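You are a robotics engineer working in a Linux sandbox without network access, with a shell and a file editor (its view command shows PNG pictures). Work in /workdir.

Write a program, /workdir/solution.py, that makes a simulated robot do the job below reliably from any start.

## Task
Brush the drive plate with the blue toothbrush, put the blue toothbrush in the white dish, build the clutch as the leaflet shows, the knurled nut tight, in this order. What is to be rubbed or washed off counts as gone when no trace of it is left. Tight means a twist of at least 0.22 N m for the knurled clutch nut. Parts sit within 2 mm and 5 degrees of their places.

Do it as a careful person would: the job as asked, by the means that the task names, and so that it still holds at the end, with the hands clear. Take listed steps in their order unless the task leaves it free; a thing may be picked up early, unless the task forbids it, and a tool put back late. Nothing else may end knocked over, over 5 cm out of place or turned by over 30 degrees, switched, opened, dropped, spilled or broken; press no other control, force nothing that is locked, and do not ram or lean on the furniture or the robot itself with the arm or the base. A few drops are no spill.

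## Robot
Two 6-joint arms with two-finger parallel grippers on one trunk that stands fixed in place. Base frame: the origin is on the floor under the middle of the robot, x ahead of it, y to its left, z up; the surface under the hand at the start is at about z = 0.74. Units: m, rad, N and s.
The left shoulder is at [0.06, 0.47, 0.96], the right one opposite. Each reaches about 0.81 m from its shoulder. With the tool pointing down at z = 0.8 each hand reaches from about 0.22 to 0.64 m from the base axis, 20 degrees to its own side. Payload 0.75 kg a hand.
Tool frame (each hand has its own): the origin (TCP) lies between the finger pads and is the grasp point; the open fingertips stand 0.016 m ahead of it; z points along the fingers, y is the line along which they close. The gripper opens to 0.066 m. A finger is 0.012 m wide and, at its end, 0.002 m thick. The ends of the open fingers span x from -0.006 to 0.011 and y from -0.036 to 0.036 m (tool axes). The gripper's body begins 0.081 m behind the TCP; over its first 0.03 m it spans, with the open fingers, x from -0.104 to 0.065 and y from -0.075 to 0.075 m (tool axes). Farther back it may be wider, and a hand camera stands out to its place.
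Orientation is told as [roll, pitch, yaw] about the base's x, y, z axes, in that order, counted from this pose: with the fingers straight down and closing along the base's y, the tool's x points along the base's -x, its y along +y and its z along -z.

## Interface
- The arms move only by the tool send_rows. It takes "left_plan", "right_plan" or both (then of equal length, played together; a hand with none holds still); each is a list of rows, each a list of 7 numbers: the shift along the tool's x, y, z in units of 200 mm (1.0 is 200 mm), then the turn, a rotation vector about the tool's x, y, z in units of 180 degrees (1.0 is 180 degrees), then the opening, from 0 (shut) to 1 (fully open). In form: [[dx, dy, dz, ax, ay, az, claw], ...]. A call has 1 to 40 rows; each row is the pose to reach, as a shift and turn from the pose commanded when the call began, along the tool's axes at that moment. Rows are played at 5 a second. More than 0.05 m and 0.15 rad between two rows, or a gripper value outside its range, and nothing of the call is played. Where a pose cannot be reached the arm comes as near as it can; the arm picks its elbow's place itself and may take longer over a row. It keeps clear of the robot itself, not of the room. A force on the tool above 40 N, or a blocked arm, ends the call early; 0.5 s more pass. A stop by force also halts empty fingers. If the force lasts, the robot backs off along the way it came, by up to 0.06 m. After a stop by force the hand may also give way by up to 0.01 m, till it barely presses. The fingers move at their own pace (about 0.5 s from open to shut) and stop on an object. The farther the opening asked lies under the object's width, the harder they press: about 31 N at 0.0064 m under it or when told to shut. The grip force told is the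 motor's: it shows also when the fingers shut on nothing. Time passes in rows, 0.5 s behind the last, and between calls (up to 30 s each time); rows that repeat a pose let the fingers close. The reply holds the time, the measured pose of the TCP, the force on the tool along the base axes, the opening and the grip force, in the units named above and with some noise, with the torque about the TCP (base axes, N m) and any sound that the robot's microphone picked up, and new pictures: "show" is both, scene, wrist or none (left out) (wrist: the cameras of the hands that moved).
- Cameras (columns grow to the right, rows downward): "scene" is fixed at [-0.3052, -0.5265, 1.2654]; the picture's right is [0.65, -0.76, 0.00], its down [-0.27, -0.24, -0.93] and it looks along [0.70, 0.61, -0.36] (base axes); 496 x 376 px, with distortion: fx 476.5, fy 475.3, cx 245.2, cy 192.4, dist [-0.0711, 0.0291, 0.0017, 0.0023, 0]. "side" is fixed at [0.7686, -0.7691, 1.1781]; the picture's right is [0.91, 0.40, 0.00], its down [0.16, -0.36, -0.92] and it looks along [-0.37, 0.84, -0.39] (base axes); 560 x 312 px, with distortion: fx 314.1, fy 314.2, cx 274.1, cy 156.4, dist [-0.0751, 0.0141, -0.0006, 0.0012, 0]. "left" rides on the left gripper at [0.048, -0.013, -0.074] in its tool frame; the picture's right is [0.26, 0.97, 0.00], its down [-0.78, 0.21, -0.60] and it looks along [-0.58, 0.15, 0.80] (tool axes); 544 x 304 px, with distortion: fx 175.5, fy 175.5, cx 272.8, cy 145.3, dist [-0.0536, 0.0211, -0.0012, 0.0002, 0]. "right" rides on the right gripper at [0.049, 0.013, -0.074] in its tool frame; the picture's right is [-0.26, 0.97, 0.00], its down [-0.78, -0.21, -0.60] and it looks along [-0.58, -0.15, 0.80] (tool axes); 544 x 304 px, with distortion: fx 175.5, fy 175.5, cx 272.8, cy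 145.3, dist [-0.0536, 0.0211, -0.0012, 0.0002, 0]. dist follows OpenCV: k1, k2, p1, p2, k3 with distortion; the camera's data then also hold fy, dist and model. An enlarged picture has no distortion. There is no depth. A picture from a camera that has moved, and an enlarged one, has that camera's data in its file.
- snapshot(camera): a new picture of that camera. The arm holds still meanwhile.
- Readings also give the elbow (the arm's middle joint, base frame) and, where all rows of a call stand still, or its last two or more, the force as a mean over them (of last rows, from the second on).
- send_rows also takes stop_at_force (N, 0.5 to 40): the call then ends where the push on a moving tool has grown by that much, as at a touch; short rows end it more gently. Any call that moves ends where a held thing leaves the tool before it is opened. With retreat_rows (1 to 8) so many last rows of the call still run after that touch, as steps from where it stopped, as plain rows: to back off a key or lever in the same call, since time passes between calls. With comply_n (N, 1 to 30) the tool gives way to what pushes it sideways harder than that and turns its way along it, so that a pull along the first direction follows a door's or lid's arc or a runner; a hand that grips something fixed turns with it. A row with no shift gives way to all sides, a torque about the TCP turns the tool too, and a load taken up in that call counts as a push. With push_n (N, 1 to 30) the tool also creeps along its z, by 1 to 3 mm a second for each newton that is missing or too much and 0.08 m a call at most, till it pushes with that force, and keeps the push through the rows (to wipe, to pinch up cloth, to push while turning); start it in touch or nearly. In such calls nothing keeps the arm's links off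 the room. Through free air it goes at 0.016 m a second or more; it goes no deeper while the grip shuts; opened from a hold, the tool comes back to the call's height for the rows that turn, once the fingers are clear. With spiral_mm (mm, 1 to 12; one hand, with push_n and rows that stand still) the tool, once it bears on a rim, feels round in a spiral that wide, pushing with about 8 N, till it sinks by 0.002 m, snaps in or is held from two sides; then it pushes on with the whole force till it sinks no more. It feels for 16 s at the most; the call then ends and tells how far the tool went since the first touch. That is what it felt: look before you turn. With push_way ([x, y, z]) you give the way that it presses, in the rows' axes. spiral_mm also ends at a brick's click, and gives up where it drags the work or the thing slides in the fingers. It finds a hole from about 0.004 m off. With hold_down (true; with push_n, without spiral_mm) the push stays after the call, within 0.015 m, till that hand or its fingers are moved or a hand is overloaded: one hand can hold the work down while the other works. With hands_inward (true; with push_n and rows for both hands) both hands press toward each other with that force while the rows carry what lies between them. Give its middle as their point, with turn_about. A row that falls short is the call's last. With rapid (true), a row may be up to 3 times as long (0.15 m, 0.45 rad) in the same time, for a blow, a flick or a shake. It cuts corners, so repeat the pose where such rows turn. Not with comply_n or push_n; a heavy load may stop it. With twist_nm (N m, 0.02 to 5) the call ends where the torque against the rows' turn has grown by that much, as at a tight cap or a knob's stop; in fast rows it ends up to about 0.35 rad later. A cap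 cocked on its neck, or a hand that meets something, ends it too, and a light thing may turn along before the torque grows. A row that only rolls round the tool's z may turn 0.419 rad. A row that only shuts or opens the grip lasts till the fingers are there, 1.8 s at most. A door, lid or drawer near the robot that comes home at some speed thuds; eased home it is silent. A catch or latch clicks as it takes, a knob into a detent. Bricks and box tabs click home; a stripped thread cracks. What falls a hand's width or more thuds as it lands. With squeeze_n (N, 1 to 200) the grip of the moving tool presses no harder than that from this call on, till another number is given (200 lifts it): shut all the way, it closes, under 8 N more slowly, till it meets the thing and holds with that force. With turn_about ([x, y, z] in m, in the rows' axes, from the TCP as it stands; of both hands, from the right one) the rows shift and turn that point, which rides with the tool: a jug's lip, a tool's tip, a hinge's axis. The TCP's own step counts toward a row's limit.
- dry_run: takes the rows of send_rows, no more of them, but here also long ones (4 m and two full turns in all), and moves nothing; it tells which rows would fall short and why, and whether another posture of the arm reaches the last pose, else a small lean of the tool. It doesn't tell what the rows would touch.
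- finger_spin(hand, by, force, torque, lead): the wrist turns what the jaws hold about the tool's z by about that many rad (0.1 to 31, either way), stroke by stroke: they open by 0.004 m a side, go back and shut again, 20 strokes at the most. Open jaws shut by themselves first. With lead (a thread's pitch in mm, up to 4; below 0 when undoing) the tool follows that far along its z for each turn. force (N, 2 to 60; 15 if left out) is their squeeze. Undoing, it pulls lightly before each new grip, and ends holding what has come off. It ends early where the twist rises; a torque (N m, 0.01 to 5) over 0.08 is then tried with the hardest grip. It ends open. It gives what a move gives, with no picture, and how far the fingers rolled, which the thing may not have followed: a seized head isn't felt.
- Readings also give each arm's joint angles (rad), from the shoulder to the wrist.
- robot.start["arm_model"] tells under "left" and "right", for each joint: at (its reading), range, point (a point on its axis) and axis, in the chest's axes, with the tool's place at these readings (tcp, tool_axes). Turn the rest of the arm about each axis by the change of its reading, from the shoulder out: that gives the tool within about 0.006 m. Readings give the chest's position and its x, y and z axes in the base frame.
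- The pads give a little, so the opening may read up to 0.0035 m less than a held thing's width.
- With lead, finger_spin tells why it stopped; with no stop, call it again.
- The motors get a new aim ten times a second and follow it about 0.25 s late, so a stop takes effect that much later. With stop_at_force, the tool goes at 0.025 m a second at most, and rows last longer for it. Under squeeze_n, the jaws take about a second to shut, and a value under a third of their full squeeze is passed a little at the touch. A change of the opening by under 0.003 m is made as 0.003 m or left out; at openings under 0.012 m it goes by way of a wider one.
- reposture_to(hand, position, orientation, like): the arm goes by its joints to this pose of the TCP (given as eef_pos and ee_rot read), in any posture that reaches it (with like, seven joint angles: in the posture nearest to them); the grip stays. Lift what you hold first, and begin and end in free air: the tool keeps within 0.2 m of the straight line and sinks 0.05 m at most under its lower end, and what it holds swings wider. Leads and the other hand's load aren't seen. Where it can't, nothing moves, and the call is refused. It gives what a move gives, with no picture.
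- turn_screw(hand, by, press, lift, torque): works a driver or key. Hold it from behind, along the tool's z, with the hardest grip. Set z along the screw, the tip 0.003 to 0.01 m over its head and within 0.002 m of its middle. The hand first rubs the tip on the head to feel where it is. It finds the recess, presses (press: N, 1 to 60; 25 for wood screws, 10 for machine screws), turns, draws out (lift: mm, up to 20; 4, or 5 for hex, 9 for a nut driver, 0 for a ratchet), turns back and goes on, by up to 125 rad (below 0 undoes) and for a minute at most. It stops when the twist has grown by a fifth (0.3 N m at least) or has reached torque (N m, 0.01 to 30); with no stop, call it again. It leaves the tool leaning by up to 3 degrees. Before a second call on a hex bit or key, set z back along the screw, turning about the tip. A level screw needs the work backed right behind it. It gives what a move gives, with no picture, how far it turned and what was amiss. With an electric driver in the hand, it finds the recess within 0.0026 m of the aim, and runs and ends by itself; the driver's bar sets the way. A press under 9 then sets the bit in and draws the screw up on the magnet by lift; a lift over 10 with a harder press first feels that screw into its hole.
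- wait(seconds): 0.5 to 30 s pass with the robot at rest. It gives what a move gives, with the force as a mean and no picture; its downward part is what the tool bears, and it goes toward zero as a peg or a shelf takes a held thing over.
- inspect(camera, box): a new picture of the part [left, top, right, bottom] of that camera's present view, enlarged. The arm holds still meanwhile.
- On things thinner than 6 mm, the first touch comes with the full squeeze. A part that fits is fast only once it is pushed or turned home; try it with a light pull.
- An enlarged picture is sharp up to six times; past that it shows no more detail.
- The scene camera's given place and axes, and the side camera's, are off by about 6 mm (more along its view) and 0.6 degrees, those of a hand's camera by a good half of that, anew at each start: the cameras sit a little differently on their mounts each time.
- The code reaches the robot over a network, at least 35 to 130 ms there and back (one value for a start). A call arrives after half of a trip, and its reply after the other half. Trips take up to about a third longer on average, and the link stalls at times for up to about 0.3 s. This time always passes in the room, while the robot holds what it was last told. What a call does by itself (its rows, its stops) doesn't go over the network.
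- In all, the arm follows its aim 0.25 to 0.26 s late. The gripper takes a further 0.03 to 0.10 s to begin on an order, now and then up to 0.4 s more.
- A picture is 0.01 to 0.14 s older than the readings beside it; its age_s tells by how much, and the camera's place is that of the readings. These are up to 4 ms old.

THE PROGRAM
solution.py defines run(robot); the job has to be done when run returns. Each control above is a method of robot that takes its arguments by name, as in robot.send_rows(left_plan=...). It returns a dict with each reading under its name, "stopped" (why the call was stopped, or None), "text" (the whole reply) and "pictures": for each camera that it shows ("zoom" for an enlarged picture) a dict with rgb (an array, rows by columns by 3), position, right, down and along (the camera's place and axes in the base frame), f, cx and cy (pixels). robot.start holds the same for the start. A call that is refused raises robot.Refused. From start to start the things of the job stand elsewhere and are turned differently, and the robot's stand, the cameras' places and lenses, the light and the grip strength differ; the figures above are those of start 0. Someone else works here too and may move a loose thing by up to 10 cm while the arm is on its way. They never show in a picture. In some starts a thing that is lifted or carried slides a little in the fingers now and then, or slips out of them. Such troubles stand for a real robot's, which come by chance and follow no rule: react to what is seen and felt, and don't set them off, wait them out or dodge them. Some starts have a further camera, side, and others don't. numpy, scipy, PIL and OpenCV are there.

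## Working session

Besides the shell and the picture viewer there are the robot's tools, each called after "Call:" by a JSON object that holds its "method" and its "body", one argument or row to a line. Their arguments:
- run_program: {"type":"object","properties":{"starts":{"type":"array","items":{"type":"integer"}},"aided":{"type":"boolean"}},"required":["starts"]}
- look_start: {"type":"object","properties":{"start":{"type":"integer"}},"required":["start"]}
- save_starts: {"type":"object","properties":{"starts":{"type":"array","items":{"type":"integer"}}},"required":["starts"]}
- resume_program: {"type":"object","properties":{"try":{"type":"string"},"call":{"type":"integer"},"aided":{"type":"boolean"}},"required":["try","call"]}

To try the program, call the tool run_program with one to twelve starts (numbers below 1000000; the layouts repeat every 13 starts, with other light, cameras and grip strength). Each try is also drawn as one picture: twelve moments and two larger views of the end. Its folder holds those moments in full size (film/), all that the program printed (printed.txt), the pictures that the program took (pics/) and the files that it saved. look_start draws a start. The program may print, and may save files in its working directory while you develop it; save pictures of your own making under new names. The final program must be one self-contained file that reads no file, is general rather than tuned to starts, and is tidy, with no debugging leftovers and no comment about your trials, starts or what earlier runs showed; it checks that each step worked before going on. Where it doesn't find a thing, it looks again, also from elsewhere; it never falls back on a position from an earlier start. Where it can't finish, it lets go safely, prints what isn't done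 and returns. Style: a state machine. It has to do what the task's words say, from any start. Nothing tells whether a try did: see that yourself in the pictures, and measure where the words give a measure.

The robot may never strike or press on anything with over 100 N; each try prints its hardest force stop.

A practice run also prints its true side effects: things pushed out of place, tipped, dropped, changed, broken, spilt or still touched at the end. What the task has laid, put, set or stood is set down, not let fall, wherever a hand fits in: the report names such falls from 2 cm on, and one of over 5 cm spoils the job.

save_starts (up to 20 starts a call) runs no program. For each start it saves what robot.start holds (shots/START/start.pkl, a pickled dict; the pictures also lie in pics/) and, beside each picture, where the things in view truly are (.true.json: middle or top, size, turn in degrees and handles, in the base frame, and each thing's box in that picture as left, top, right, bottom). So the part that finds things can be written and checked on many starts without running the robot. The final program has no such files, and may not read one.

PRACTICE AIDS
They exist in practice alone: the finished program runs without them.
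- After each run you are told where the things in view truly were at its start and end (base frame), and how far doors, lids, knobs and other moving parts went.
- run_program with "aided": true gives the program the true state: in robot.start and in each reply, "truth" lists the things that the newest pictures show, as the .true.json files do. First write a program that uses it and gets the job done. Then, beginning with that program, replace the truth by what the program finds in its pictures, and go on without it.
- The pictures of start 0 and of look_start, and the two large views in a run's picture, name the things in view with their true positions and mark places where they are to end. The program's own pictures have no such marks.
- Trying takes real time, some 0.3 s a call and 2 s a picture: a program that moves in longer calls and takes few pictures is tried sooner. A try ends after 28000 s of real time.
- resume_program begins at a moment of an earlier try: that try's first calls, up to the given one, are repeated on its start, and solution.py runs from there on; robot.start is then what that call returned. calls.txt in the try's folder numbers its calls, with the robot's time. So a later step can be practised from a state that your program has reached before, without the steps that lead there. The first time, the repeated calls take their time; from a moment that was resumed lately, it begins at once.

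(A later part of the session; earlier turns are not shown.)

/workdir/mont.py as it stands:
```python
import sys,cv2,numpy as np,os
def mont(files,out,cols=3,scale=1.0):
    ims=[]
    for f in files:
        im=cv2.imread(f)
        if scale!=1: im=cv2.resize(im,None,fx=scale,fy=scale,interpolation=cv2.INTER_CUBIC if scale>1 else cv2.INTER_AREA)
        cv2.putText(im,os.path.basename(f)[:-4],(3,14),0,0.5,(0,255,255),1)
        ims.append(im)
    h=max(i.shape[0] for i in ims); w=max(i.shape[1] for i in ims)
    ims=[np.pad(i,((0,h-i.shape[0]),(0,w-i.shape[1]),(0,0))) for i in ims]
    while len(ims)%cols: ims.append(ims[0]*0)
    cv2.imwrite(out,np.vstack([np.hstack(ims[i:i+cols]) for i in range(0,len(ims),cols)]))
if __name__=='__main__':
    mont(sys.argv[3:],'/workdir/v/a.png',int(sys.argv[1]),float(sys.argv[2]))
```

Call:
{"method": "run_program", "body": {
  "starts": [86,83,87,79],
  "aided": true
}}

```text
start 86: the program ran to its end; ended at 1828 s after 752 calls; force stops 0; side effects: none; picture: runs/041_start86/film.png
truly, at the start (base frame, m): blue toothbrush middle [0.433, -0.212, 0.755], turned 7.0 degrees; drive plate middle [0.406, -0.075, 0.757], turned 175.0 degrees; brush dish top [0.492, -0.329, 0.744], turned -84.0 degrees; friction disc middle [0.62, 0.299, 0.756], turned -79.0 degrees; steel disc middle [0.608, -0.097, 0.755], turned -103.0 degrees; friction disc middle [0.537, 0.466, 0.756], turned -94.0 degrees; clutch spring middle [0.279, 0.095, 0.751], turned -82.0 degrees; clutch spring middle [0.321, 0.332, 0.751], turned 2.0 degrees; clutch spring middle [0.327, 0.399, 0.751], turned 73.0 degrees; clutch spring middle [0.653, 0.209, 0.751], turned 132.0 degrees; clutch spring middle [0.318, 0.135, 0.751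], turned 18.0 degrees; clutch spring middle [0.419, 0.44, 0.751], turned 6.0 degrees; clutch spring middle [0.409, 0.356, 0.751], turned 123.0 degrees; spring cover middle [0.389, 0.225, 0.746], turned -163.0 degrees; knurled clutch nut middle [0.365, 0.055, 0.747], turned -152.0 degrees; brush rest middle [0.412, -0.215, 0.748], turned 8.0 degrees
truly, at the end (base frame, m): blue toothbrush middle [0.498, -0.325, 0.748], turned -2.0 degrees; drive plate middle [0.52, 0.12, 0.809], turned -90.0 degrees; brush dish top [0.492, -0.329, 0.744], turned -84.0 degrees; friction disc middle [0.52, 0.12, 0.788], turned -90.0 degrees; steel disc middle [0.52, 0.12, 0.791], turned 30.0 degrees; friction disc middle [0.52, 0.119, 0.793], turned -135.0 degrees; clutch spring middle [0.484, 0.131, 0.806], turned -50.0 degrees; clutch spring middle [0.558, 0.125, 0.806], turned -88.0 degrees; clutch spring middle [0.548, 0.094, 0.806], turned -47.0 degrees; clutch spring middle [0.518, 0.082, 0.806], turned 132.0 degrees; clutch spring middle [0.506, 0.155, 0.806], turned 17.0 degrees; clutch spring middle [0.539, 0.152, 0.806], turned -102.0 degrees; clutch spring middle [0.489, 0.098, 0.806], turned 19.0 degrees; spring cover middle [0.521, 0.12, 0.823], turned 129.0 degrees; knurled clutch nut middle [0.52, 0.12, 0.837], turned -147.0 degrees; wooden rest middle [0.537, 0.466, 0.747], turned -94.0 degrees

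start 83: the program ran to its end; ended at 1685 s after 705 calls; force stops 0; side effects: none; picture: runs/041_start83/film.png
truly, at the start (base frame, m): blue toothbrush middle [0.417, -0.087, 0.755], turned -8.0 degrees; drive plate middle [0.409, 0.053, 0.757], turned 54.0 degrees; brush dish top [0.537, -0.224, 0.744], turned -115.0 degrees; friction disc middle [0.576, 0.419, 0.756], turned -83.0 degrees; steel disc middle [0.601, 0.053, 0.755], turned -61.0 degrees; friction disc middle [0.564, 0.552, 0.756], turned -89.0 degrees; clutch spring middle [0.38, 0.57, 0.751], turned 36.0 degrees; clutch spring middle [0.6, 0.334, 0.751], turned -110.0 degrees; clutch spring middle [0.372, 0.252, 0.751], turned -171.0 degrees; clutch spring middle [0.411, 0.519, 0.751], turned -166.0 degrees; clutch spring middle [0.698, 0.623, 0.751], turned -159.0 degrees; clutch spring middle [0.504, 0.332, 0.751], turned -172.0 degrees; clutch spring middle [0.29, 0.295, 0.751], turned 82.0 degrees; spring cover middle [0.433, 0.418, 0.746], turned 174.0 degrees; knurled clutch nut middle [0.648, 0.228, 0.747], turned 174.0 degrees; brush rest middle [0.396, -0.084, 0.748], turned -7.0 degrees
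truly, at the end (base frame, m): blue toothbrush middle [0.542, -0.223, 0.748], turned -25.0 degrees; drive plate middle [0.519, 0.22, 0.809], turned -90.0 degrees; brush dish top [0.537, -0.224, 0.744], turned -115.0 degrees; friction disc middle [0.52, 0.22, 0.788], turned -135.0 degrees; steel disc middle [0.519, 0.22, 0.791], turned -150.0 degrees; friction disc middle [0.52, 0.22, 0.793], turned -135.0 degrees; clutch spring middle [0.558, 0.226, 0.806], turned -57.0 degrees; clutch spring middle [0.489, 0.198, 0.806], turned -126.0 degrees; clutch spring middle [0.506, 0.256, 0.806], turned -169.0 degrees; clutch spring middle [0.539, 0.253, 0.806], turned 149.0 degrees; clutch spring middle [0.483, 0.231, 0.806], turned 170.0 degrees; clutch spring middle [0.548, 0.194, 0.806], turned -19.0 degrees; spring cover middle [0.519, 0.221, 0.823], turned 162.0 degrees; knurled clutch nut middle [0.52, 0.22, 0.837], turned -51.0 degrees; wooden rest middle [0.564, 0.552, 0.747], turned -89.0 degrees; wooden rest middle [0.576, 0.419, 0.747], turned -83.0 degrees

start 87: the program ran to its end; ended at 2440 s after 947 calls; force stops 0; side effects: none; picture: runs/041_start87/film.png
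truly, at the start (base frame, m): blue toothbrush middle [0.438, -0.185, 0.755], turned 0.0 degrees; drive plate middle [0.402, -0.063, 0.757], turned 71.0 degrees; brush dish top [0.441, -0.329, 0.744], turned -64.0 degrees; friction disc middle [0.579, 0.283, 0.756], turned -90.0 degrees; steel disc middle [0.587, -0.099, 0.755], turned -97.0 degrees; friction disc middle [0.636, 0.43, 0.756], turned -89.0 degrees; clutch spring middle [0.287, 0.149, 0.751], turned 93.0 degrees; clutch spring middle [0.437, 0.303, 0.751], turned 143.0 degrees; clutch spring middle [0.502, 0.306, 0.751], turned 5.0 degrees; clutch spring middle [0.446, 0.219, 0.751], turned 46.0 degrees; clutch spring middle [0.286, 0.216, 0.751], turned -39.0 degrees; clutch spring middle [0.44, 0.344, 0.751], turned -72.0 degrees; clutch spring middle [0.639, 0.152, 0.751], turned -34.0 degrees; spring cover middle [0.369, 0.177, 0.746], turned 82.0 degrees; knurled clutch nut middle [0.366, 0.304, 0.747], turned -157.0 degrees; brush rest middle [0.416, -0.185, 0.748], turned 1.0 degrees
truly, at the end (base frame, m): blue toothbrush middle [0.441, -0.33, 0.748], turned -146.0 degrees; drive plate middle [0.52, 0.121, 0.809], turned -90.0 degrees; brush dish top [0.441, -0.329, 0.744], turned -64.0 degrees; friction disc middle [0.52, 0.12, 0.793], turned -135.0 degrees; steel disc middle [0.52, 0.12, 0.791], turned -89.0 degrees; friction disc middle [0.52, 0.12, 0.788], turned -135.0 degrees; clutch spring middle [0.516, 0.083, 0.806], turned -146.0 degrees; clutch spring middle [0.488, 0.099, 0.806], turned -172.0 degrees; clutch spring middle [0.483, 0.132, 0.806], turned -26.0 degrees; clutch spring middle [0.505, 0.156, 0.806], turned 46.0 degrees; clutch spring middle [0.548, 0.094, 0.806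], turned 64.0 degrees; clutch spring middle [0.539, 0.153, 0.806], turned -13.0 degrees; clutch spring middle [0.557, 0.126, 0.806], turned -64.0 degrees; spring cover middle [0.519, 0.121, 0.823], turned 143.0 degrees; knurled clutch nut middle [0.52, 0.12, 0.837], turned -53.0 degrees; white dish middle [0.441, -0.329, 0.75], turned -64.0 degrees

start 79: the program ran to its end; ended at 2311 s after 993 calls; force stops 0; side effects: none; picture: runs/041_start79/film.png
truly, at the start (base frame, m): blue toothbrush middle [0.496, -0.243, 0.755], turned 8.0 degrees; drive plate middle [0.462, -0.095, 0.757], turned 88.0 degrees; brush dish top [0.587, -0.353, 0.744], turned -98.0 degrees; friction disc middle [0.712, 0.212, 0.756], turned -92.0 degrees; steel disc middle [0.697, -0.146, 0.755], turned -104.0 degrees; friction disc middle [0.658, 0.428, 0.756], turned -95.0 degrees; clutch spring middle [0.639, 0.319, 0.751], turned 85.0 degrees; clutch spring middle [0.52, 0.155, 0.751], turned 108.0 degrees; clutch spring middle [0.475, 0.054, 0.751], turned -147.0 degrees; clutch spring middle [0.593, -0.034, 0.751], turned -94.0 degrees; clutch spring middle [0.451, 0.093, 0.751], turned 21.0 degrees; clutch spring middle [0.409, 0.363, 0.751], turned -124.0 degrees; clutch spring middle [0.529, 0.0, 0.751], turned -37.0 degrees; spring cover middle [0.546, 0.243, 0.746], turned -2.0 degrees; knurled clutch nut middle [0.453, 0.307, 0.747], turned -17.0 degrees; brush rest middle [0.475, -0.246, 0.748], turned 8.0 degrees
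truly, at the end (base frame, m): blue toothbrush middle [0.592, -0.355, 0.748], turned 0.0 degrees; drive plate middle [0.62, 0.071, 0.809], turned -91.0 degrees; brush dish top [0.587, -0.353, 0.744], turned -98.0 degrees; friction disc middle [0.62, 0.071, 0.788], turned -90.0 degrees; steel disc middle [0.62, 0.071, 0.79], turned -150.0 degrees; friction disc middle [0.62, 0.071, 0.793], turned -90.0 degrees; clutch spring middle [0.608, 0.107, 0.806], turned 21.0 degrees; clutch spring middle [0.616, 0.033, 0.806], turned -164.0 degrees; clutch spring middle [0.588, 0.05, 0.806], turned 149.0 degrees; clutch spring middle [0.641, 0.103, 0.806], turned -171.0 degrees; clutch spring middle [0.648, 0.043, 0.806], turned -61.0 degrees; clutch spring middle [0.658, 0.076, 0.806], turned 52.0 degrees; clutch spring middle [0.584, 0.083, 0.806], turned -23.0 degrees; spring cover middle [0.621, 0.07, 0.823], turned -88.0 degrees; knurled clutch nut middle [0.62, 0.07, 0.837], turned 137.0 degrees; brush rest middle [0.475, -0.246, 0.748], turned 8.0 degrees
```

```bash
cd /workdir; for d in runs/041_*; do echo "$(basename $d): $(grep -E 'Trouble|The job is done|Not done|right_brush' $d/out.txt | uniq -c | tr '\n' ';')"; done; grep -n -E '==|Trouble|shiftplan|TEXT' runs/041_start87/out.txt | cut -c1-150 | sed -n '1,60p'
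```

```text
041_start79:       1 Trouble: the friction disc does not sit in its place.;      1 The job is done.;
041_start83:       1 The job is done.;
041_start86:       1 The job is done.;
041_start87:       3 Trouble: the drive plate is not where it was.;      1 Trouble: the steel disc does not sit in its place.;      1 Trouble: the friction disc does not go onto the hub.;      1 The job is done.;
1:== calibrate_left t=0 cpu 0 
10:== calibrate_right t=98 cpu 7 
20:Trouble: the drive plate is not where it was.
21:== recover t=210 cpu 15 
22:== calibrate_right t=218 cpu 15 
24:== search t=219 cpu 20 
33:Trouble: the drive plate is not where it was.
34:== recover t=315 cpu 23 
35:== calibrate_right t=318 cpu 23 
44:Trouble: the drive plate is not where it was.
45:== recover t=429 cpu 26 
46:== calibrate_right t=431 cpu 26 
56:== survey t=572 cpu 28 
58:== take_brush t=572 cpu 32 
67:== rub t=617 cpu 34 
72:== rub t=665 cpu 34 
77:== rub t=708 cpu 35 
82:== rub t=752 cpu 37 
87:== rub t=804 cpu 47 
92:== rub t=839 cpu 48 
97:== rub t=906 cpu 49 
102:== rub t=1015 cpu 50 
107:== inspect_plate t=1062 cpu 52 
115:== stow t=1083 cpu 53 
122:== clear_jig t=1117 cpu 54 
123:== take_part t=1117 cpu 54 friction disc
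132:== fit_part t=1159 cpu 55 friction disc
143:== check_seat t=1200 cpu 56 
145:== take_part t=1200 cpu 56 steel disc
148:== shift t=1226 cpu 56 
149:  shiftplan left steel disc c inf False cpu 0
150:  shiftplan right steel disc c 5.5 ('(369,1) lean 4', 't33 h  65 s0.551') cpu 3
153:  shiftplan right steel disc c 5.5 ('(369,1) lean 4', 't33 h  65 s0.551') cpu 3
161:== take_part t=1276 cpu 64 steel disc
168:== fit_part t=1320 cpu 65 steel disc
177:== check_seat t=1365 cpu 66 
181:Trouble: the steel disc does not sit in its place.
182:== recover t=1373 cpu 67 
183:== take_part t=1375 cpu 67 steel disc
185:  cost 18.5== coax_disc t=1378 cpu 68 
189:== check_seat t=1403 cpu 68 
191:== take_part t=1403 cpu 68 friction disc
199:== fit_part t=1423 cpu 69 friction disc
212:Trouble: the friction disc does not go onto the hub.
213:== recover t=1469 cpu 70 
215:== fit_part t=1472 cpu 70 friction disc
223:== check_seat t=1504 cpu 71 
225:== take_part t=1504 cpu 71 drive plate
227:  cost inf== shift t=1508 cpu 72 
228:  shiftplan left drive plate c 1.5 ('(320,50) lean 0', 't25 h  88 s0.499') cpu 2
229:  shiftplan right drive plate c 0.9 ('(300,0) lean 0', 't18 h  42 s0.484') cpu 1
231:  shiftplan right drive plate c 0.9 ('(300,0) lean 0', 't18 h  42 s0.484') cpu 1
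240:== take_part t=1582 cpu 78 drive plate
248:== fit_part t=1631 cpu 79 drive plate
256:== check_seat t=1671 cpu 80 
258:== take_part t=1671 cpu 80 spring
266:== fit_part t=1698 cpu 81 spring
273:== check_seat t=1729 cpu 81 
276:== take_part t=1729 cpu 82 spring
283:== fit_part t=1752 cpu 82 spring
```

```bash
cd /workdir && sed -n '1,66p' runs/041_start87/out.txt | cut -c1-190; sed -n '115,122p;161,224p' runs/041_start87/out.txt | cut -c1-170
```

```text
== calibrate_left t=0 cpu 0 
  mount 1.00 [-2.71 -2.63 -7.96]
  mount 0.99 [-2.77 -2.52 -7.87]
  12 sight jig 0.89 319 [-4.4 -0.3 -1.2  1.2 -2.6 -0.5]  
  13 sight jig 0.81 278 [-2.   1.1  0.3  0.1  0.5  0.2]  
  14 sight jig 0.80 282 [-0.6  0.2  0.7  0.   0.3 -0.2]  
  15 sight jig 0.76 237 [ 0.2 -0.1 -1.   0.2  0.   0.1]  
  16 sight jig 0.83 282 [ 0.7 -0.2 -0.4 -0.1 -0.3 -0. ]  
  stock False jig(511,113) leafle(694,34) toothb(427,-191) disc r(573,276) fricti(573,276) disc r(631,421) fricti(631,421) disc r(576,-107) steel (576,-107) spring(360,174) drive (399,-65) k
== calibrate_right t=98 cpu 7 
  17 sight drive plate 0.76 248 [-7.9 -3.6  0.4  0.4  0.5 70.2]  T(402,-63,17) d[-11  -6   1] y71/70 t0
  mount 0.98 [ 0.67 -0.3  -5.05]
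  mount 0.98 [ 0.46 -0.09 -5.04]
  27 sight drive plate 0.87 302 [  4.9 -13.5  -1.9  -2.    2.2   0.9]  T(402,-63,17) d[ 4 -5 -2] y71/71 t0
  28 sight drive plate 0.74 238 [ 1.   0.3 -0.   0.2 -0.2  0.1]  T(402,-63,17) d[-2 10  0] y71/71 t0
  29 sight drive plate 0.83 288 [ 0.3  0.2  0.6  0.2 -0.  -0.1]  T(402,-63,17) d[-3  9  1] y71/72 t0
  30 sight drive plate 0.76 242 [ 0.2 -0.  -0.3 -0.2 -0.2 -0.1]  T(402,-63,17) d[-3  9  0] y71/72 t0
  31 sight drive plate 0.08 24 [ 4.5  6.5  0.2 -0.9  0.   1.7]  T(481,-42,17) d[-87  -6   0] y76/73 t0
  32 sight drive plate 0.10 30 [ 34.9 -27.3   1.9  -0.2   0.9 -23.7]  T(481,-42,17) d[-52  -3   2] y76/47 t0
Trouble: the drive plate is not where it was.
== recover t=210 cpu 15 
== calibrate_right t=218 cpu 15 
  33 sight drive plate 0.10 31 [ 18.9 -39.3   2.4  -0.4  -0.4  12.5]  T(481,-42,17) d[-46 -23   3] y76/83 t0
== search t=219 cpu 20 
  35 sight drive plate 0.73 234 [-7.7 -4.8  0.1  0.3  0.5 75.1]  T(481,-42,17) d[-10  -7   0] y76/75 t0
  mount 0.97 [ 0.54 -0.32 -5.04]
  mount 0.99 [ 0.42 -0.25 -5.08]
  45 sight drive plate 0.35 116 [ 17.1  -1.3  -0.1   0.3   0.1 -18.9]  T(481,-42,17) d[-4  9  0] y76/56 t0
  46 sight drive plate 0.23 74 [ 9.4 -3.6  3.3  0.3 -2.3 -8.5]  T(481,-42,17) d[-4  0  3] y76/67 t0
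  47 sight drive plate 0.84 275 [17.8 -2.1  0.2  0.1  0.2  1.3]  T(481,-42,17) d[-3  9  0] y76/76 t0
  48 sight drive plate 0.75 229 [ 0.6 -0.3  0.2  0.  -0.3  0.1]  T(481,-42,17) d[-3 10  0] y76/77 t0
  49 sight drive plate 0.79 252 [-1.   0.7 -0.6  0.   0.1 -0.1]  T(481,-42,17) d[-4  9  0] y76/77 t0
Trouble: the drive plate is not where it was.
== recover t=315 cpu 23 
== calibrate_right t=318 cpu 23 
  50 sight drive plate 0.72 233 [ 0.1  0.1  0.2  0.4  0.  -0. ]  T(481,-42,17) d[-10  -7   0] y76/75 t0
  mount 0.98 [ 0.52 -0.33 -5.01]
  mount 0.98 [ 0.37 -0.25 -5.1 ]
  60 sight drive plate 0.19 62 [11.2  1.6  2.4 -0.7 -0.9  9. ]  T(481,-42,17) d[-9  4  3] y76/84 t0
  61 sight drive plate 0.20 66 [  5.6  -1.9   0.    0.    0.3 -14.8]  T(481,-42,17) d[-6 -2  0] y76/60 t0
  62 sight drive plate 0.83 272 [17.3 -1.   0.   0.1  0.2  1.6]  T(481,-42,17) d[-4  9  0] y76/77 t0
  63 sight drive plate 0.73 223 [-0.1 -0.4  0.1 -0.1 -0.2  0.1]  T(481,-42,17) d[-4  9  0] y76/77 t0
  64 sight drive plate 0.79 250 [-0.3  0.6 -0.2  0.   0.1 -0. ]  T(481,-42,17) d[-4  9  0] y76/77 t0
Trouble: the drive plate is not where it was.
== recover t=429 cpu 26 
== calibrate_right t=431 cpu 26 
  65 sight drive plate 0.74 240 [-0.1  0.3 -0.   0.4  0.1 -0.1]  T(481,-42,17) d[-10  -7   0] y76/75 t0
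  mount 0.98 [ 0.52 -0.38 -5.03]
  mount 0.98 [ 0.28 -0.26 -5.12]
  75 sight drive plate 0.83 277 [16.7 -0.6  0.   0.2  0.2  1.9]  T(481,-42,17) d[-5  9  0] y76/77 t0
  76 sight drive plate 0.75 239 [-0.3 -0.6 -0.2 -0.1  0.1  0.1]  T(481,-42,17) d[-4  8  0] y76/77 t0
  77 sight drive plate 0.80 273 [ 0.5  0.2  0.4  0.1  0.2 -0.1]  T(481,-42,17) d[-4  9  0] y76/77 t0
  78 sight drive plate 0.73 222 [ 0.3 -0.1  0.1 -0.1 -0.2  0. ]  T(481,-42,17) d[-4  9  0] y76/77 t0
  79 sight drive plate 0.78 254 [-0.4  0.5 -0.2  0.   0.  -0. ]  T(481,-42,17) d[-5  9  0] y76/77 t0
  80 sight drive plate 0.73 234 [ 0.1  0.1  0.1  0.3  0.1 -0. ]  T(481,-42,17) d[-10  -7   0] y76/75 t0
== survey t=572 cpu 28 
  stock True jig(519,123) drive (483,-39) leafle(706,51) dish(444,-323) toothb(444,-182) disc r(579,288) fricti(579,288) disc r(634,435) fricti(634,435) disc r(589,-95) steel (589,-95) sprin
== take_brush t=572 cpu 32 
  81 sight toothbrush 0.99 138 [-3.7  0.   0.3 -0.  -0.  -1.7]  T(438,-185,15) d[ 2  2 -1] y0/0 t177
  grip right t18 h -32 s0.481 w12 
  82 sight toothbrush 0.94 67 [-0.4  0.3  0.6  0.  -0.1  0.3]  T(438,-185,15) d[2 3 0] y0/1 t177
  take [-0.7  0.6 -1.5] [-1.2 -1.6  2.3] w32.0
  take [0.4 0.5 0.3] [-1.1  0.1  2.1] w32.0
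  closed [-0.2  0.6 -0.6] [-3.  -3.   2.6] w11.5
  83 hold toothbrush 0.98 52 [-2.  -0.1 -0.   0.1 -0.3  0.5] w11.5 wide 1.00 T(438,-185,49) d[ 0  2 -1] y0/1 t177

== stow t=1083 cpu 53 
  104 sight dish 1.00 61 [ 0.2 -4.6 -0.5 -0.  -0.   2.3]  T(441,-329,4) d[5 1 6] y-64/26 tNone
  place t28 h-164 s0.439
  105 hold toothbrush 0.98 51 [-1.5  1.3  0.4  0.2  0.7  0.1] w10.9 wide 0.98 T(444,-330,30) d[7 2 1] y-146/-146 t179
  set [-0.7 -0.9  1.5] [-4.9 -1.3  7.8] w10.9
  106 sight toothbrush 1.00 147 [ 1.8 -0.7  0.1 -0.4 -3.  -0.3]  T(441,-330,8) d[4 2 2] y-146/-146 t176
  107 sight dish 1.00 108 [-1.3 -0.2  0.6 -0.  -0.  -0.2]  T(441,-329,4) d[4 1 6] y-64/26 tNone
== clear_jig t=1117 cpu 54 
== take_part t=1276 cpu 64 steel disc
  123 sight steel disc 1.00 277 [ 0.   0.4 -0.3  0.6  0.9  1.1]  T(369,0,5) d[ 1  2 -1] y30/151 t5
  cost 3.5  grip left t45 h  60 s0.533 w23 
  124 sight steel disc 0.85 231 [-0.7 -0.   0.7 -0.1 -0.  -0.1]  T(369,0,5) d[2 2 0] y30/151 t5
  take [-0.3  0.5  0.2] [0.  1.1 2. ] w33.9
  closed [-0.3 -0.1  0. ] [-1.9  6.7  3.3] w22.1
  125 hold steel disc 0.75 144 [ 0.1 -0.3  0.1 -0.6  0.  -0.2] w22.1 wide 0.75 T(367,-1,35) d[3 2 0] y30/150 t4
== fit_part t=1320 cpu 65 steel disc
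  place t40 h -82 s0.536
  126 hold steel disc 0.90 173 [ 0.6  0.8 -0.5  0.1 -0.1  0. ] w22.1 wide 0.91 T(521,120,116) d[-1  3  0] y-90/31 t0
  127 hold steel disc 0.78 149 [ 0.6  0.7 -0.3 -0.2  0.   0. ] w22.1 wide 0.79 T(519,121,63) d[-1  3  0] y-90/30 t5
  128 sight jig 0.78 84 [-0.7 -0.8 -0.  -0.5  0.3 -0.3]  
  disc [-0.93 -2.63  1.34] yaw -0.8 dip 5.0 [-2.5  1.2  4.8]
  disc [-0.84 -0.89  0.56] yaw -0.4 dip 5.0 [-3.4  2.7  2.4]
  disc [1.21 0.71 0.82] yaw -0.1 dip 5.0 [-4.5  3.2  3.9]
  disc [-0.61 -0.04 -0.12] yaw -0.1 dip 5.0 [-3.2  2.6  3. ]
== check_seat t=1365 cpu 66 
  129 sight steel disc 0.86 184 [-0.5  1.   3.2 -3.6 -2.   0.3]  T(519,121,54) d[0 3 0] y-90/31 t4
  130 sight steel disc 0.94 235 [ 0.2  0.8  3.3 -3.1 -2.1  0.3]  T(519,121,54) d[0 3 0] y-90/31 t4
  131 sight steel disc 0.88 212 [ 0.2  0.5  3.2 -3.  -2.   0.2]  T(519,121,54) d[0 3 0] y-90/31 t4
Trouble: the steel disc does not sit in its place.
== recover t=1373 cpu 67 
== take_part t=1375 cpu 67 steel disc
  132 sight steel disc 0.98 258 [0.1 0.1 0.4 0.1 0.2 0. ]  T(519,121,54) d[0 3 0] y-90/31 t4
  cost 18.5== coax_disc t=1378 cpu 68 
  coax ('t45 h  61 s0.560', 'open 49')
  133 sight jig 0.71 97 [ 0.9 -0.5  0.6 -0.1  0.  -0.1]  
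  take [0.5 1.2 0.5] [-5.4  6.   3.8] w49.3
== check_seat t=1403 cpu 68 
  134 sight steel disc 0.91 124 [ 1.4 -1.4 -0.1  0.1 -0.3  0.1]  T(520,120,51) d[2 3 0] y-89/31 t0
== take_part t=1403 cpu 68 friction disc
  135 sight friction disc 0.90 243 [-0.7 -1.3 -0.2 -0.5 -0.1  0.4]  T(579,283,16) d[-1  4 -1] y-90/0 t0
  136 sight disc rest 0.66 61 [ 1.5  0.3 -0.1  0.   0.  -1.5]  
  cost 0.3  grip left t10 h  24 s0.535 w24 
  137 sight friction disc 0.95 191 [-0.  -0.5  0.1  0.2  0.1  0.2]  T(579,283,16) d[-1  4  0] y-90/1 t0
  take [ 0.3 -1.   1. ] [0.3 1.3 1.9] w34.9
  closed [ 0.9 -1.2  0.4] [ 0.6 -1.6  6.8] w23.4
  138 hold friction disc 0.94 159 [ 0.5 -0.2 -0.1  0.3 -0.1 -0.2] w23.4 wide 0.94 T(577,282,44) d[-1  4  0] y-90/0 t1
== fit_part t=1423 cpu 69 friction disc
  place t10 h  -3 s0.541
  139 hold friction disc 0.91 156 [-0.1  0.  -0.2 -0.   0.  -0.1] w23.4 wide 0.91 T(521,120,116) d[0 3 0] y-135/-45 t0
  140 hold friction disc 0.92 157 [-0.3  0.3 -0.3 -0.  -0.1 -0. ] w23.4 wide 0.93 T(521,119,67) d[1 3 0] y-135/-44 t3
  141 sight jig 0.63 78 [-0.5  0.3 -0.4 -0.1  0.2 -0. ]  
  disc [1.55 1.47 0.22] yaw 0.3 dip 2.8 [ 0.9 -1.1  1.1]
  disc [0.79 1.02 0.08] yaw 0.3 dip 2.8 [2.3 0.  7.8]
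  disc [-1.04  0.94  0.57] yaw -0.0 dip 2.8 [-3.3  4.   3.9]
  disc [-0.4   1.87 -0.23] yaw 0.2 dip 2.8 [-4.1  2.   4.1]
  disc [1.04 0.85 0.63] yaw 0.1 dip 2.8 [ 0.3 -0.6  2.6]
  disc [ 0.18  1.83 -0.38] yaw 0.1 dip 2.8 [0.9 0.8 6.4]
  disc [-0.3   1.54 -0.38] yaw 0.3 dip 2.8 [ 1.8 -1.2  7.2]
  disc [-2.11  2.   -0.58] yaw 0.0 dip 2.8 [-7.6  6.5  6. ]
Trouble: the friction disc does not go onto the hub.
== recover t=1469 cpu 70 
  142 hold friction disc 0.89 151 [ 0.1  0.   0.3  0.9 -1.7 -0.1] w23.4 wide 0.89 T(517,124,125) d[ 1  3 -1] y-135/-44 t2
== fit_part t=1472 cpu 70 friction disc
  place t 9 h  -3 s0.546
  143 hold friction disc 0.91 155 [-0.3  0.  -0.3  0.1 -0.2  0.1] w23.4 wide 0.91 T(521,122,116) d[ 0  2 -1] y-135/-44 t0
  144 hold friction disc 0.94 160 [-0.4  0.2 -0.1  0.1 -0.2 -0.1] w23.4 wide 0.94 T(521,121,66) d[0 3 0] y-135/-44 t3
  145 sight jig 0.71 83 [-0.2 -0.2  0.  -0.   0.3 -0.2]  
  disc [ 1.62  1.18 -0.05] yaw 0.3 dip 2.9 [-0.1  1.6  4.2]
  disc [-0.64  0.12  0.05] yaw 0.1 dip 2.9 [-1.2  2.6  4.1]
  disc [-0.   -0.55 -0.07] yaw 0.0 dip 2.9 [-2.   1.7  5. ]
== check_seat t=1504 cpu 71 
  146 sight friction disc 0.95 197 [ 0.1  0.2 -0.   0.2  0.1  0.2]  T(520,120,53) d[0 3 1] y-135/-44 t0
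```

```bash
cd /workdir && grep -n -B16 -A14 'Trouble' runs/041_start79/out.txt | cut -c1-170; cat src/h_map.py
```

```text
162-  89 hold friction disc 0.90 144 [ 0.4 -0.5  1.2  0.1 -1.  -0.2] w22.7 wide 0.89 T(654,427,48) d[ 0 -3  0] y-95/-6 t0
163-== fit_part t=1027 cpu 38 friction disc
164-  place t35 h  -6 s0.566
165-  90 hold friction disc 0.90 144 [-0.  -0.   0.3 -0.  -0.2  0.2] w22.7 wide 0.91 T(621,72,122) d[-2 -2 -1] y-90/0 t1
166-  91 hold friction disc 0.87 139 [-0.2 -0.2  0.4  0.   0.   0.1] w22.7 wide 0.91 T(620,69,69) d[-3 -2  0] y-90/0 t3
167-  92 sight jig 0.71 66 [ 0.1  0.3 -0.3  0.5  0.2  0.6]  
168-  disc [ 0.82 -0.98 -0.66] yaw 0.0 dip 3.3 [-4.2  2.4  2.9]
169-  disc [-0.05 -2.72  0.51] yaw -0.4 dip 3.3 [-0.2  0.3  3.8]
170-  disc [ 0.84 -2.98  0.18] yaw -0.3 dip 3.3 [ 1.  -1.1  2.3]
171-  disc [ 0.29 -1.25 -0.41] yaw 0.0 dip 3.3 [-0.1 -0.8  1.4]
172-  disc [-1.33 -1.26 -0.16] yaw -0.2 dip 3.3 [-3.3  1.9  4.7]
173-  disc [-0.74 -0.25 -0.92] yaw -0.2 dip 3.3 [-4.4  3.6  2. ]
174-== check_seat t=1074 cpu 39 
175-  93 sight friction disc 0.90 179 [-4.1 -5.2  2.3  2.7 -2.2  0.5]  T(615,66,56) d[-2 -3  0] y-89/0 t3
176-  94 sight friction disc 0.97 234 [-3.7 -5.   2.1  2.7 -2.2  0.5]  T(615,66,56) d[-1 -3  0] y-89/0 t3
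177-  95 sight friction disc 0.96 224 [-3.4 -4.6  2.4  2.8 -1.9  0.5]  T(615,66,56) d[-1 -2  0] y-89/0 t3
178:Trouble: the friction disc does not sit in its place.
179-== recover t=1080 cpu 39 
180-== take_part t=1082 cpu 39 friction disc
181-  96 sight friction disc 0.95 229 [-0.3 -0.3 -0.1  0.  -0.2  0. ]  T(615,66,56) d[-1 -3  0] y-89/0 t3
182-  cost 23.1== coax_disc t=1084 cpu 40 
183-  coax ('t40 h  -5 s0.558', 'open 52')
184-  97 sight jig 0.87 62 [ 0.4 -0.   0.4  0.   0.3  0.1]  
185-  take [ 0.9  0.5 -0.3] [ 1.2 -0.4  1.1] w51.8
186-== check_seat t=1107 cpu 40 
187-  98 sight friction disc 0.98 113 [ 1.1 -0.  -0.4  0.   0.3  0.7]  T(620,71,53) d[-2 -3  0] y-89/0 t0
188-== take_part t=1107 cpu 40 drive plate
189-  99 sight drive plate 0.70 220 [ 0.3  1.4 -0.5 -0.  -0.  -0.6]  T(493,-132,17) d[-3 -1  0] y58/57 t0
190-  cost inf== shift t=1112 cpu 41 
191-  shiftplan left drive plate c inf False cpu 0
192-  shiftplan right drive plate c 2.9 ('(410,-59) lean 0', 't 0 h -64 s0.540') cpu 1


# ----------------------------------------------------------------------------- self-calibration

class Spot:
    """Where a part lies flat and at rest: x, y and yaw are found, z is known."""

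    def __init__(self, T, z):
        self.place, self.z = np.array([T[0, 3], T[1, 3], yaw_of(T)]), z

    @property
    def T(self):
        return flat(self.place[0], self.place[1], self.z, self.place[2])


class Calibration:
    """Finds an arm's errors and the parts' places together, from all that its camera has seen."""

    JOINT_NOISE = np.array([0.03, 0.03, 0.04, 0.1, 0.1, 0.1]) * DEG

    def __init__(self, arm):
        self.arm, self.spots, self.sightings = arm, [], []
        self.count = len(arm.errors)
        self.weight, self.mean = np.diag(arm.ERROR_SPREAD ** -2), np.zeros(self.count)
        self.solve()

    def columns(self, spot):
        return self.count + 3 * self.spots.index(spot) + np.arange(3)

    def add_mount(self, fit):
        """Take in a fit of the fingers, which gives the tool's pose in the camera."""
        back = carry(inv(fit.T))
        information = loosened(back.T @ fit.information @ back, scatter(0.1 * MM, 0.1 * DEG))
        weight = self.weight[11:, 11:]
        measured = step_of(inv(self.arm.told_mount) @ inv(fit.T))
        self.mean[11:] = np.linalg.solve(weight + information, weight @ self.mean[11:] + information @ measured)
        weight += information
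        self.solve()

    def noise(self, by_joint, camera, T):
        """The scatter of a part's pose, in its own frame, that no calibration takes away."""
        by_joint = carry(inv(T)) @ by_joint * self.JOINT_NOISE
        depth = np.r_[(inv(T) @ camera)[:3, 3] * 0.003, 0, 0, 0]
        return by_joint @ by_joint.T + np.outer(depth, depth) + scatter(0.15 * MM, 0.1 * DEG)

    def doubt(self, view, T, spot=None):
        """The covariance, in its own frame, of a part's pose as foretold for a picture."""
        camera, by_joint, by_error = self.arm.camera_at(view.q)
        jacobian, columns = -carry(inv(T)) @ by_error, np.arange(self.count)
        if spot in self.spots:
            jacobian, columns = np.c_[jacobian, self.by_place(T)], np.r_[columns, self.columns(spot)]
        return (jacobian @ self.covariance[np.ix_(columns, columns)] @ jacobian.T
                + self.noise(by_joint, camera, T))

    @staticmethod
    def by_place(T):
        jacobian = np.zeros((6, 3))
        jacobian[:3, :2], jacobian[5, 2] = T[:2, :3].T, 1.0
        return jacobian

    def add(self, view, spot, fit):
        if spot not in self.spots:
            self.spots.append(spot)
        camera, by_joint, _ = self.arm.camera_at(view.q)
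        self.sightings.append((view.q, spot, fit.T, loosened(fit.information, self.noise(by_joint, camera, spot.T))))
        self.solve()

    def swing(self, angle):
        """Turn all about the arm's first joint, which an arm cannot tell from its own pictures."""
        foot = self.arm.chain.shoulder
        turn = pose(foot, rot(UP * angle)) @ pose(-foot)
        for errors in (self.arm.errors, self.mean):
            errors[0] += angle * np.sign(self.arm.chain.axes[0, 2])
        for spot in self.spots:
            spot.place = Spot(turn @ spot.T, spot.z).place
        self.solve()
        return turn

    def solve(self):
        arm, own = self.arm, np.arange(self.count)
        size = self.count + 3 * len(self.spots)
        for _ in range(5):
            normal, pull = np.eye(size) * 25.0, np.zeros(size)
            normal[np.ix_(own, own)] += self.weight
            pull[own] += self.weight @ (self.mean - arm.errors)
            for q, spot, seen, information in self.sightings:
                camera, _, by_error = arm.camera_at(q)
                T = spot.T
                miss = step_of(inv(camera @ seen) @ T)
                jacobian = np.c_[-carry(inv(T)) @ by_error, self.by_place(T)]
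                weighted = jacobian.T @ information / np.sqrt(1 + miss @ information @ miss / 16)
                columns = np.r_[own, self.columns(spot)]
                normal[np.ix_(columns, columns)] += weighted @ jacobian
                pull[columns] -= weighted @ miss
            self.covariance = np.linalg.inv(normal)
            step = self.covariance @ pull
            arm.errors += step[own]
            for spot in self.spots:
                spot.place += step[self.columns(spot)]
            if np.abs(step).max() < 3e-4:
                break


def scatter(shift, turn):
    """The covariance of a pose that is in doubt by this much along and about its axes."""
    return np.diag(np.r_[np.broadcast_to(shift, 3), np.broadcast_to(turn, 3)] ** 2)


def loosened(information, noise):
    """The information that is left when noise with this covariance is added."""
    return information @ np.linalg.inv(np.eye(6) + noise @ information)
```

```bash
cd /workdir && python3 mont.py 2 1.2 runs/041_start87/d045* runs/041_start87/d046* runs/041_start87/d060* runs/041_start87/d075*; sed -n 1,147p src/e_view.py
```

```text
# ----------------------------------------------------------------------------- pictures

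class View:
    """An enlarged (pinhole) picture. Poses of things are given in its camera's frame."""

    def __init__(self, picture):
        self.rgb = picture["rgb"]
        self.f, self.centre = picture["f"], np.array([picture["cx"], picture["cy"]])
        axes = np.column_stack([picture["right"], picture["down"], picture["along"]])
        self.told = pose(picture["position"], Rotation.from_matrix(axes).as_matrix())
        self.size = np.array(self.rgb.shape[1::-1])
        self.smooth = cv2.GaussianBlur(np.sqrt(self.rgb.astype(np.float32) + 4) * 8, (0, 0), 0.7)
        self.free = np.ones(self.rgb.shape[:2], np.uint8)
        self._slopes = {}

    def pixels(self, points):
        return self.centre + self.f * points[..., :2] / np.maximum(points[..., 2:], 1e-4)

    def rays(self, pixels):
        pixels = np.asarray(pixels, float)
        return np.concatenate([(pixels - self.centre) / self.f, np.ones_like(pixels[..., :1])], -1)

    def open_at(self, pixels, border=3):
        inside = np.all((pixels > border) & (pixels < self.size - 1 - border), -1)
        index = np.clip(np.round(pixels), 0, self.size - 1).astype(int)
        return inside & (self.free[index[..., 1], index[..., 0]] > 0)

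    def sample(self, pixels, image=None):
        pixels = pixels.astype(np.float32)
        return cv2.remap(self.smooth if image is None else image, pixels[..., 0], pixels[..., 1],
                         cv2.INTER_LINEAR, borderMode=cv2.BORDER_REPLICATE)

    def outline(self, shape, T, others=()):
        """The visible edge points of a shape: points, pixels, normals, weights, plain sides."""
        points, tangents, weight, plain = shape.edges(inv(T)[:3, 3])
        points, tangents = move(T, points), tangents @ T[:3, :3].T
        pixels = self.pixels(points)
        along = self.pixels(points + 1e-4 * tangents) - pixels
        seen = np.linalg.norm(along, axis=1) * points[:, 2] / (self.f * 1e-4)
        weight = weight * self.open_at(pixels) * np.minimum(1, 1.5 * seen) * (points[:, 2] > 0.02)
        for other, place in others:
            back = inv(place)
            weight = weight * ~other.hides(move(back, points), back[:3, 3], 0.4 * MM)
        return points, pixels, unit(along)[:, ::-1] * [-1, 1], weight, plain

    def edges_across(self, pixels, normals, plain, reach):
        """Offsets along the normals at which the picture has an edge, and their strengths."""
        offsets = np.arange(-reach - 6.5, reach + 6.6, 0.5)
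        tangents = normals[:, ::-1] * [1, -1]
        line = pixels[:, None] + offsets[:, None] * normals[:, None]
        profile = sum(self.sample(line + side * tangents[:, None]) for side in (-2, -1, 0, 1, 2)) / 5
        slope = np.linalg.norm(profile[:, 3:] - profile[:, :-3], axis=2) / 1.5
        before, here, after = slope[:, 10:-12], slope[:, 11:-11], slope[:, 12:-10]
        peak = (here > before) & (here >= after)
        fine = 0.25 * (before - after) / np.minimum(before - 2 * here + after, -1e-6)
        mean = cv2.blur(slope, (7, 1))
        beside = np.where(plain[:, None] > 0, mean[:, 19:-3], mean[:, 3:-19]) * np.abs(plain[:, None])
        return (offsets[12:-13] + 0.25 + np.clip(fine, -0.3, 0.3),
                peak * here ** 2 / (here ** 2 + EDGE_SLOPE ** 2 + (5 * beside) ** 2))

    def slopes(self, blur):
        """For each of eight directions, how strongly an edge runs across it near each pixel."""
        if blur not in self._slopes:
            image = cv2.GaussianBlur(self.smooth, (0, 0), 0.7)
            gx, gy = (cv2.Sobel(image, cv2.CV_32F, *d) / 8 for d in ((1, 0), (0, 1)))
            total = np.sum(gx * gx + gy * gy, 2)
            maps = []
            for angle in np.arange(8) * np.pi / 8:
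                across = np.sum((gx * np.cos(angle) + gy * np.sin(angle)) ** 2, 2)
                strength = (2 * across - total).clip(0) / (total + EDGE_SLOPE ** 2)
                strength = np.where(self.free > 0, strength, 0.15).astype(np.float32)
                maps.append(cv2.GaussianBlur(strength, (0, 0), blur)
                            - 0.6 * cv2.GaussianBlur(strength, (0, 0), 4 * blur + 4))
            self._slopes[blur] = np.pad(maps, ((0, 0), (BORDER, BORDER), (BORDER, BORDER)))
        return self._slopes[blur]

    def match(self, shape, T, reach, others=(), blur=1.0, step=1):
        """The best score of the shape's outline within reach pixels, and the pose there."""
        _, pixels, normals, weight, _ = self.outline(shape, T, others)
        use = np.flatnonzero(weight > 0)[::step]
        if len(use) < 6:
            return -1.0, T
        reach, maps, score = min(int(reach), BORDER), self.slopes(blur), 0.0
        bins = np.round(np.arctan2(normals[:, 1], normals[:, 0]) * 8 / np.pi).astype(int) % 8
        for (u, v), k, w in zip(np.round(pixels[use]).astype(int) + BORDER, bins[use], weight[use].tolist()):
            score += w * maps[k, v - reach:v + reach + 1:step, u - reach:u + reach + 1:step]
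        v, u = np.unravel_index(np.argmax(score), score.shape)
        middle = np.average(pixels[use], 0, weight[use])
        old, new = unit(self.rays(middle)), unit(self.rays(middle + [u * step - reach, v * step - reach]))
        return float(score[v, u] * step / weight.sum()), pose(axes=rot(np.cross(old, new))) @ T


EDGE_SLOPE = 3.0
BORDER = 160                # the farthest that an outline is sought, in pixels


class Fit:
    """A fitted pose, with the share of the outline found and the information it carries."""

    def __init__(self, T, share, count, information):
        self.T, self.share, self.count, self.information = T, share, count, information


def refine(shape, T, sights, spread, reach=6.0, anchor=None):
    """Fit the pose T of a shape to its edges in one or more pictures.

    sights: (view, pose of T's frame in that camera, [(hiding shape, pose in T's frame)]).
    spread: how far the pose may lie from the anchor, along and about the shape's own axes.
    """
    anchor = T if anchor is None else anchor
    prior = np.diag(1 / np.square(spread)) if np.ndim(spread) == 1 else np.linalg.inv(spread)
    widths = [w for w in (reach / 2, reach / 3) if w > 1.6] + [1.6, 1.0, 0.7]
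    share = count = 0.0
    information = np.zeros((6, 6))
    for width in widths:
        found = []
        for view, frame, others in sights:
            placed = frame @ T
            points, pixels, normals, weight, plain = view.outline(
                shape, placed, [(s, frame @ P) for s, P in others])
            use = weight > 0
            if not use.any():
                continue
            points, normals = points[use], normals[use]
            push = np.c_[normals, -np.sum(normals * points[:, :2], 1) / points[:, 2]]
            push = (push * view.f / points[:, 2:]) @ placed[:3, :3]
            jacobian = np.c_[push, np.cross(move(inv(placed), points), push)]
            found.append((jacobian, weight[use],
                          *view.edges_across(pixels[use], normals, plain[use], np.ceil(2.5 * width))))
        if not found:
            return Fit(T, 0.0, 0.0, information)
        jacobian, weight, offsets, strength = (np.concatenate(part) for part in zip(*found))
        step, away = np.zeros(6), step_of(inv(anchor) @ T)
        for _ in range(6):
            miss = offsets - (jacobian @ step)[:, None]
            belief = strength * np.exp(-0.5 * (miss / width) ** 2)
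            total = belief.sum(1)
            trust = weight * total / (total + 0.15) / (2 * width) ** 2
            target = np.sum(belief * offsets, 1) / (total + 1e-9)
            information = jacobian.T @ (jacobian * trust[:, None])
            step = np.linalg.solve(information + prior, jacobian.T @ (trust * target) - prior @ away)
        T = T @ nudge(step)
        near = np.max(strength * (np.abs(miss) < 1.0), 1) > 0.3
        count = float(weight @ near)
        share = count / weight.sum()
    return Fit(T, share, count, information)
```

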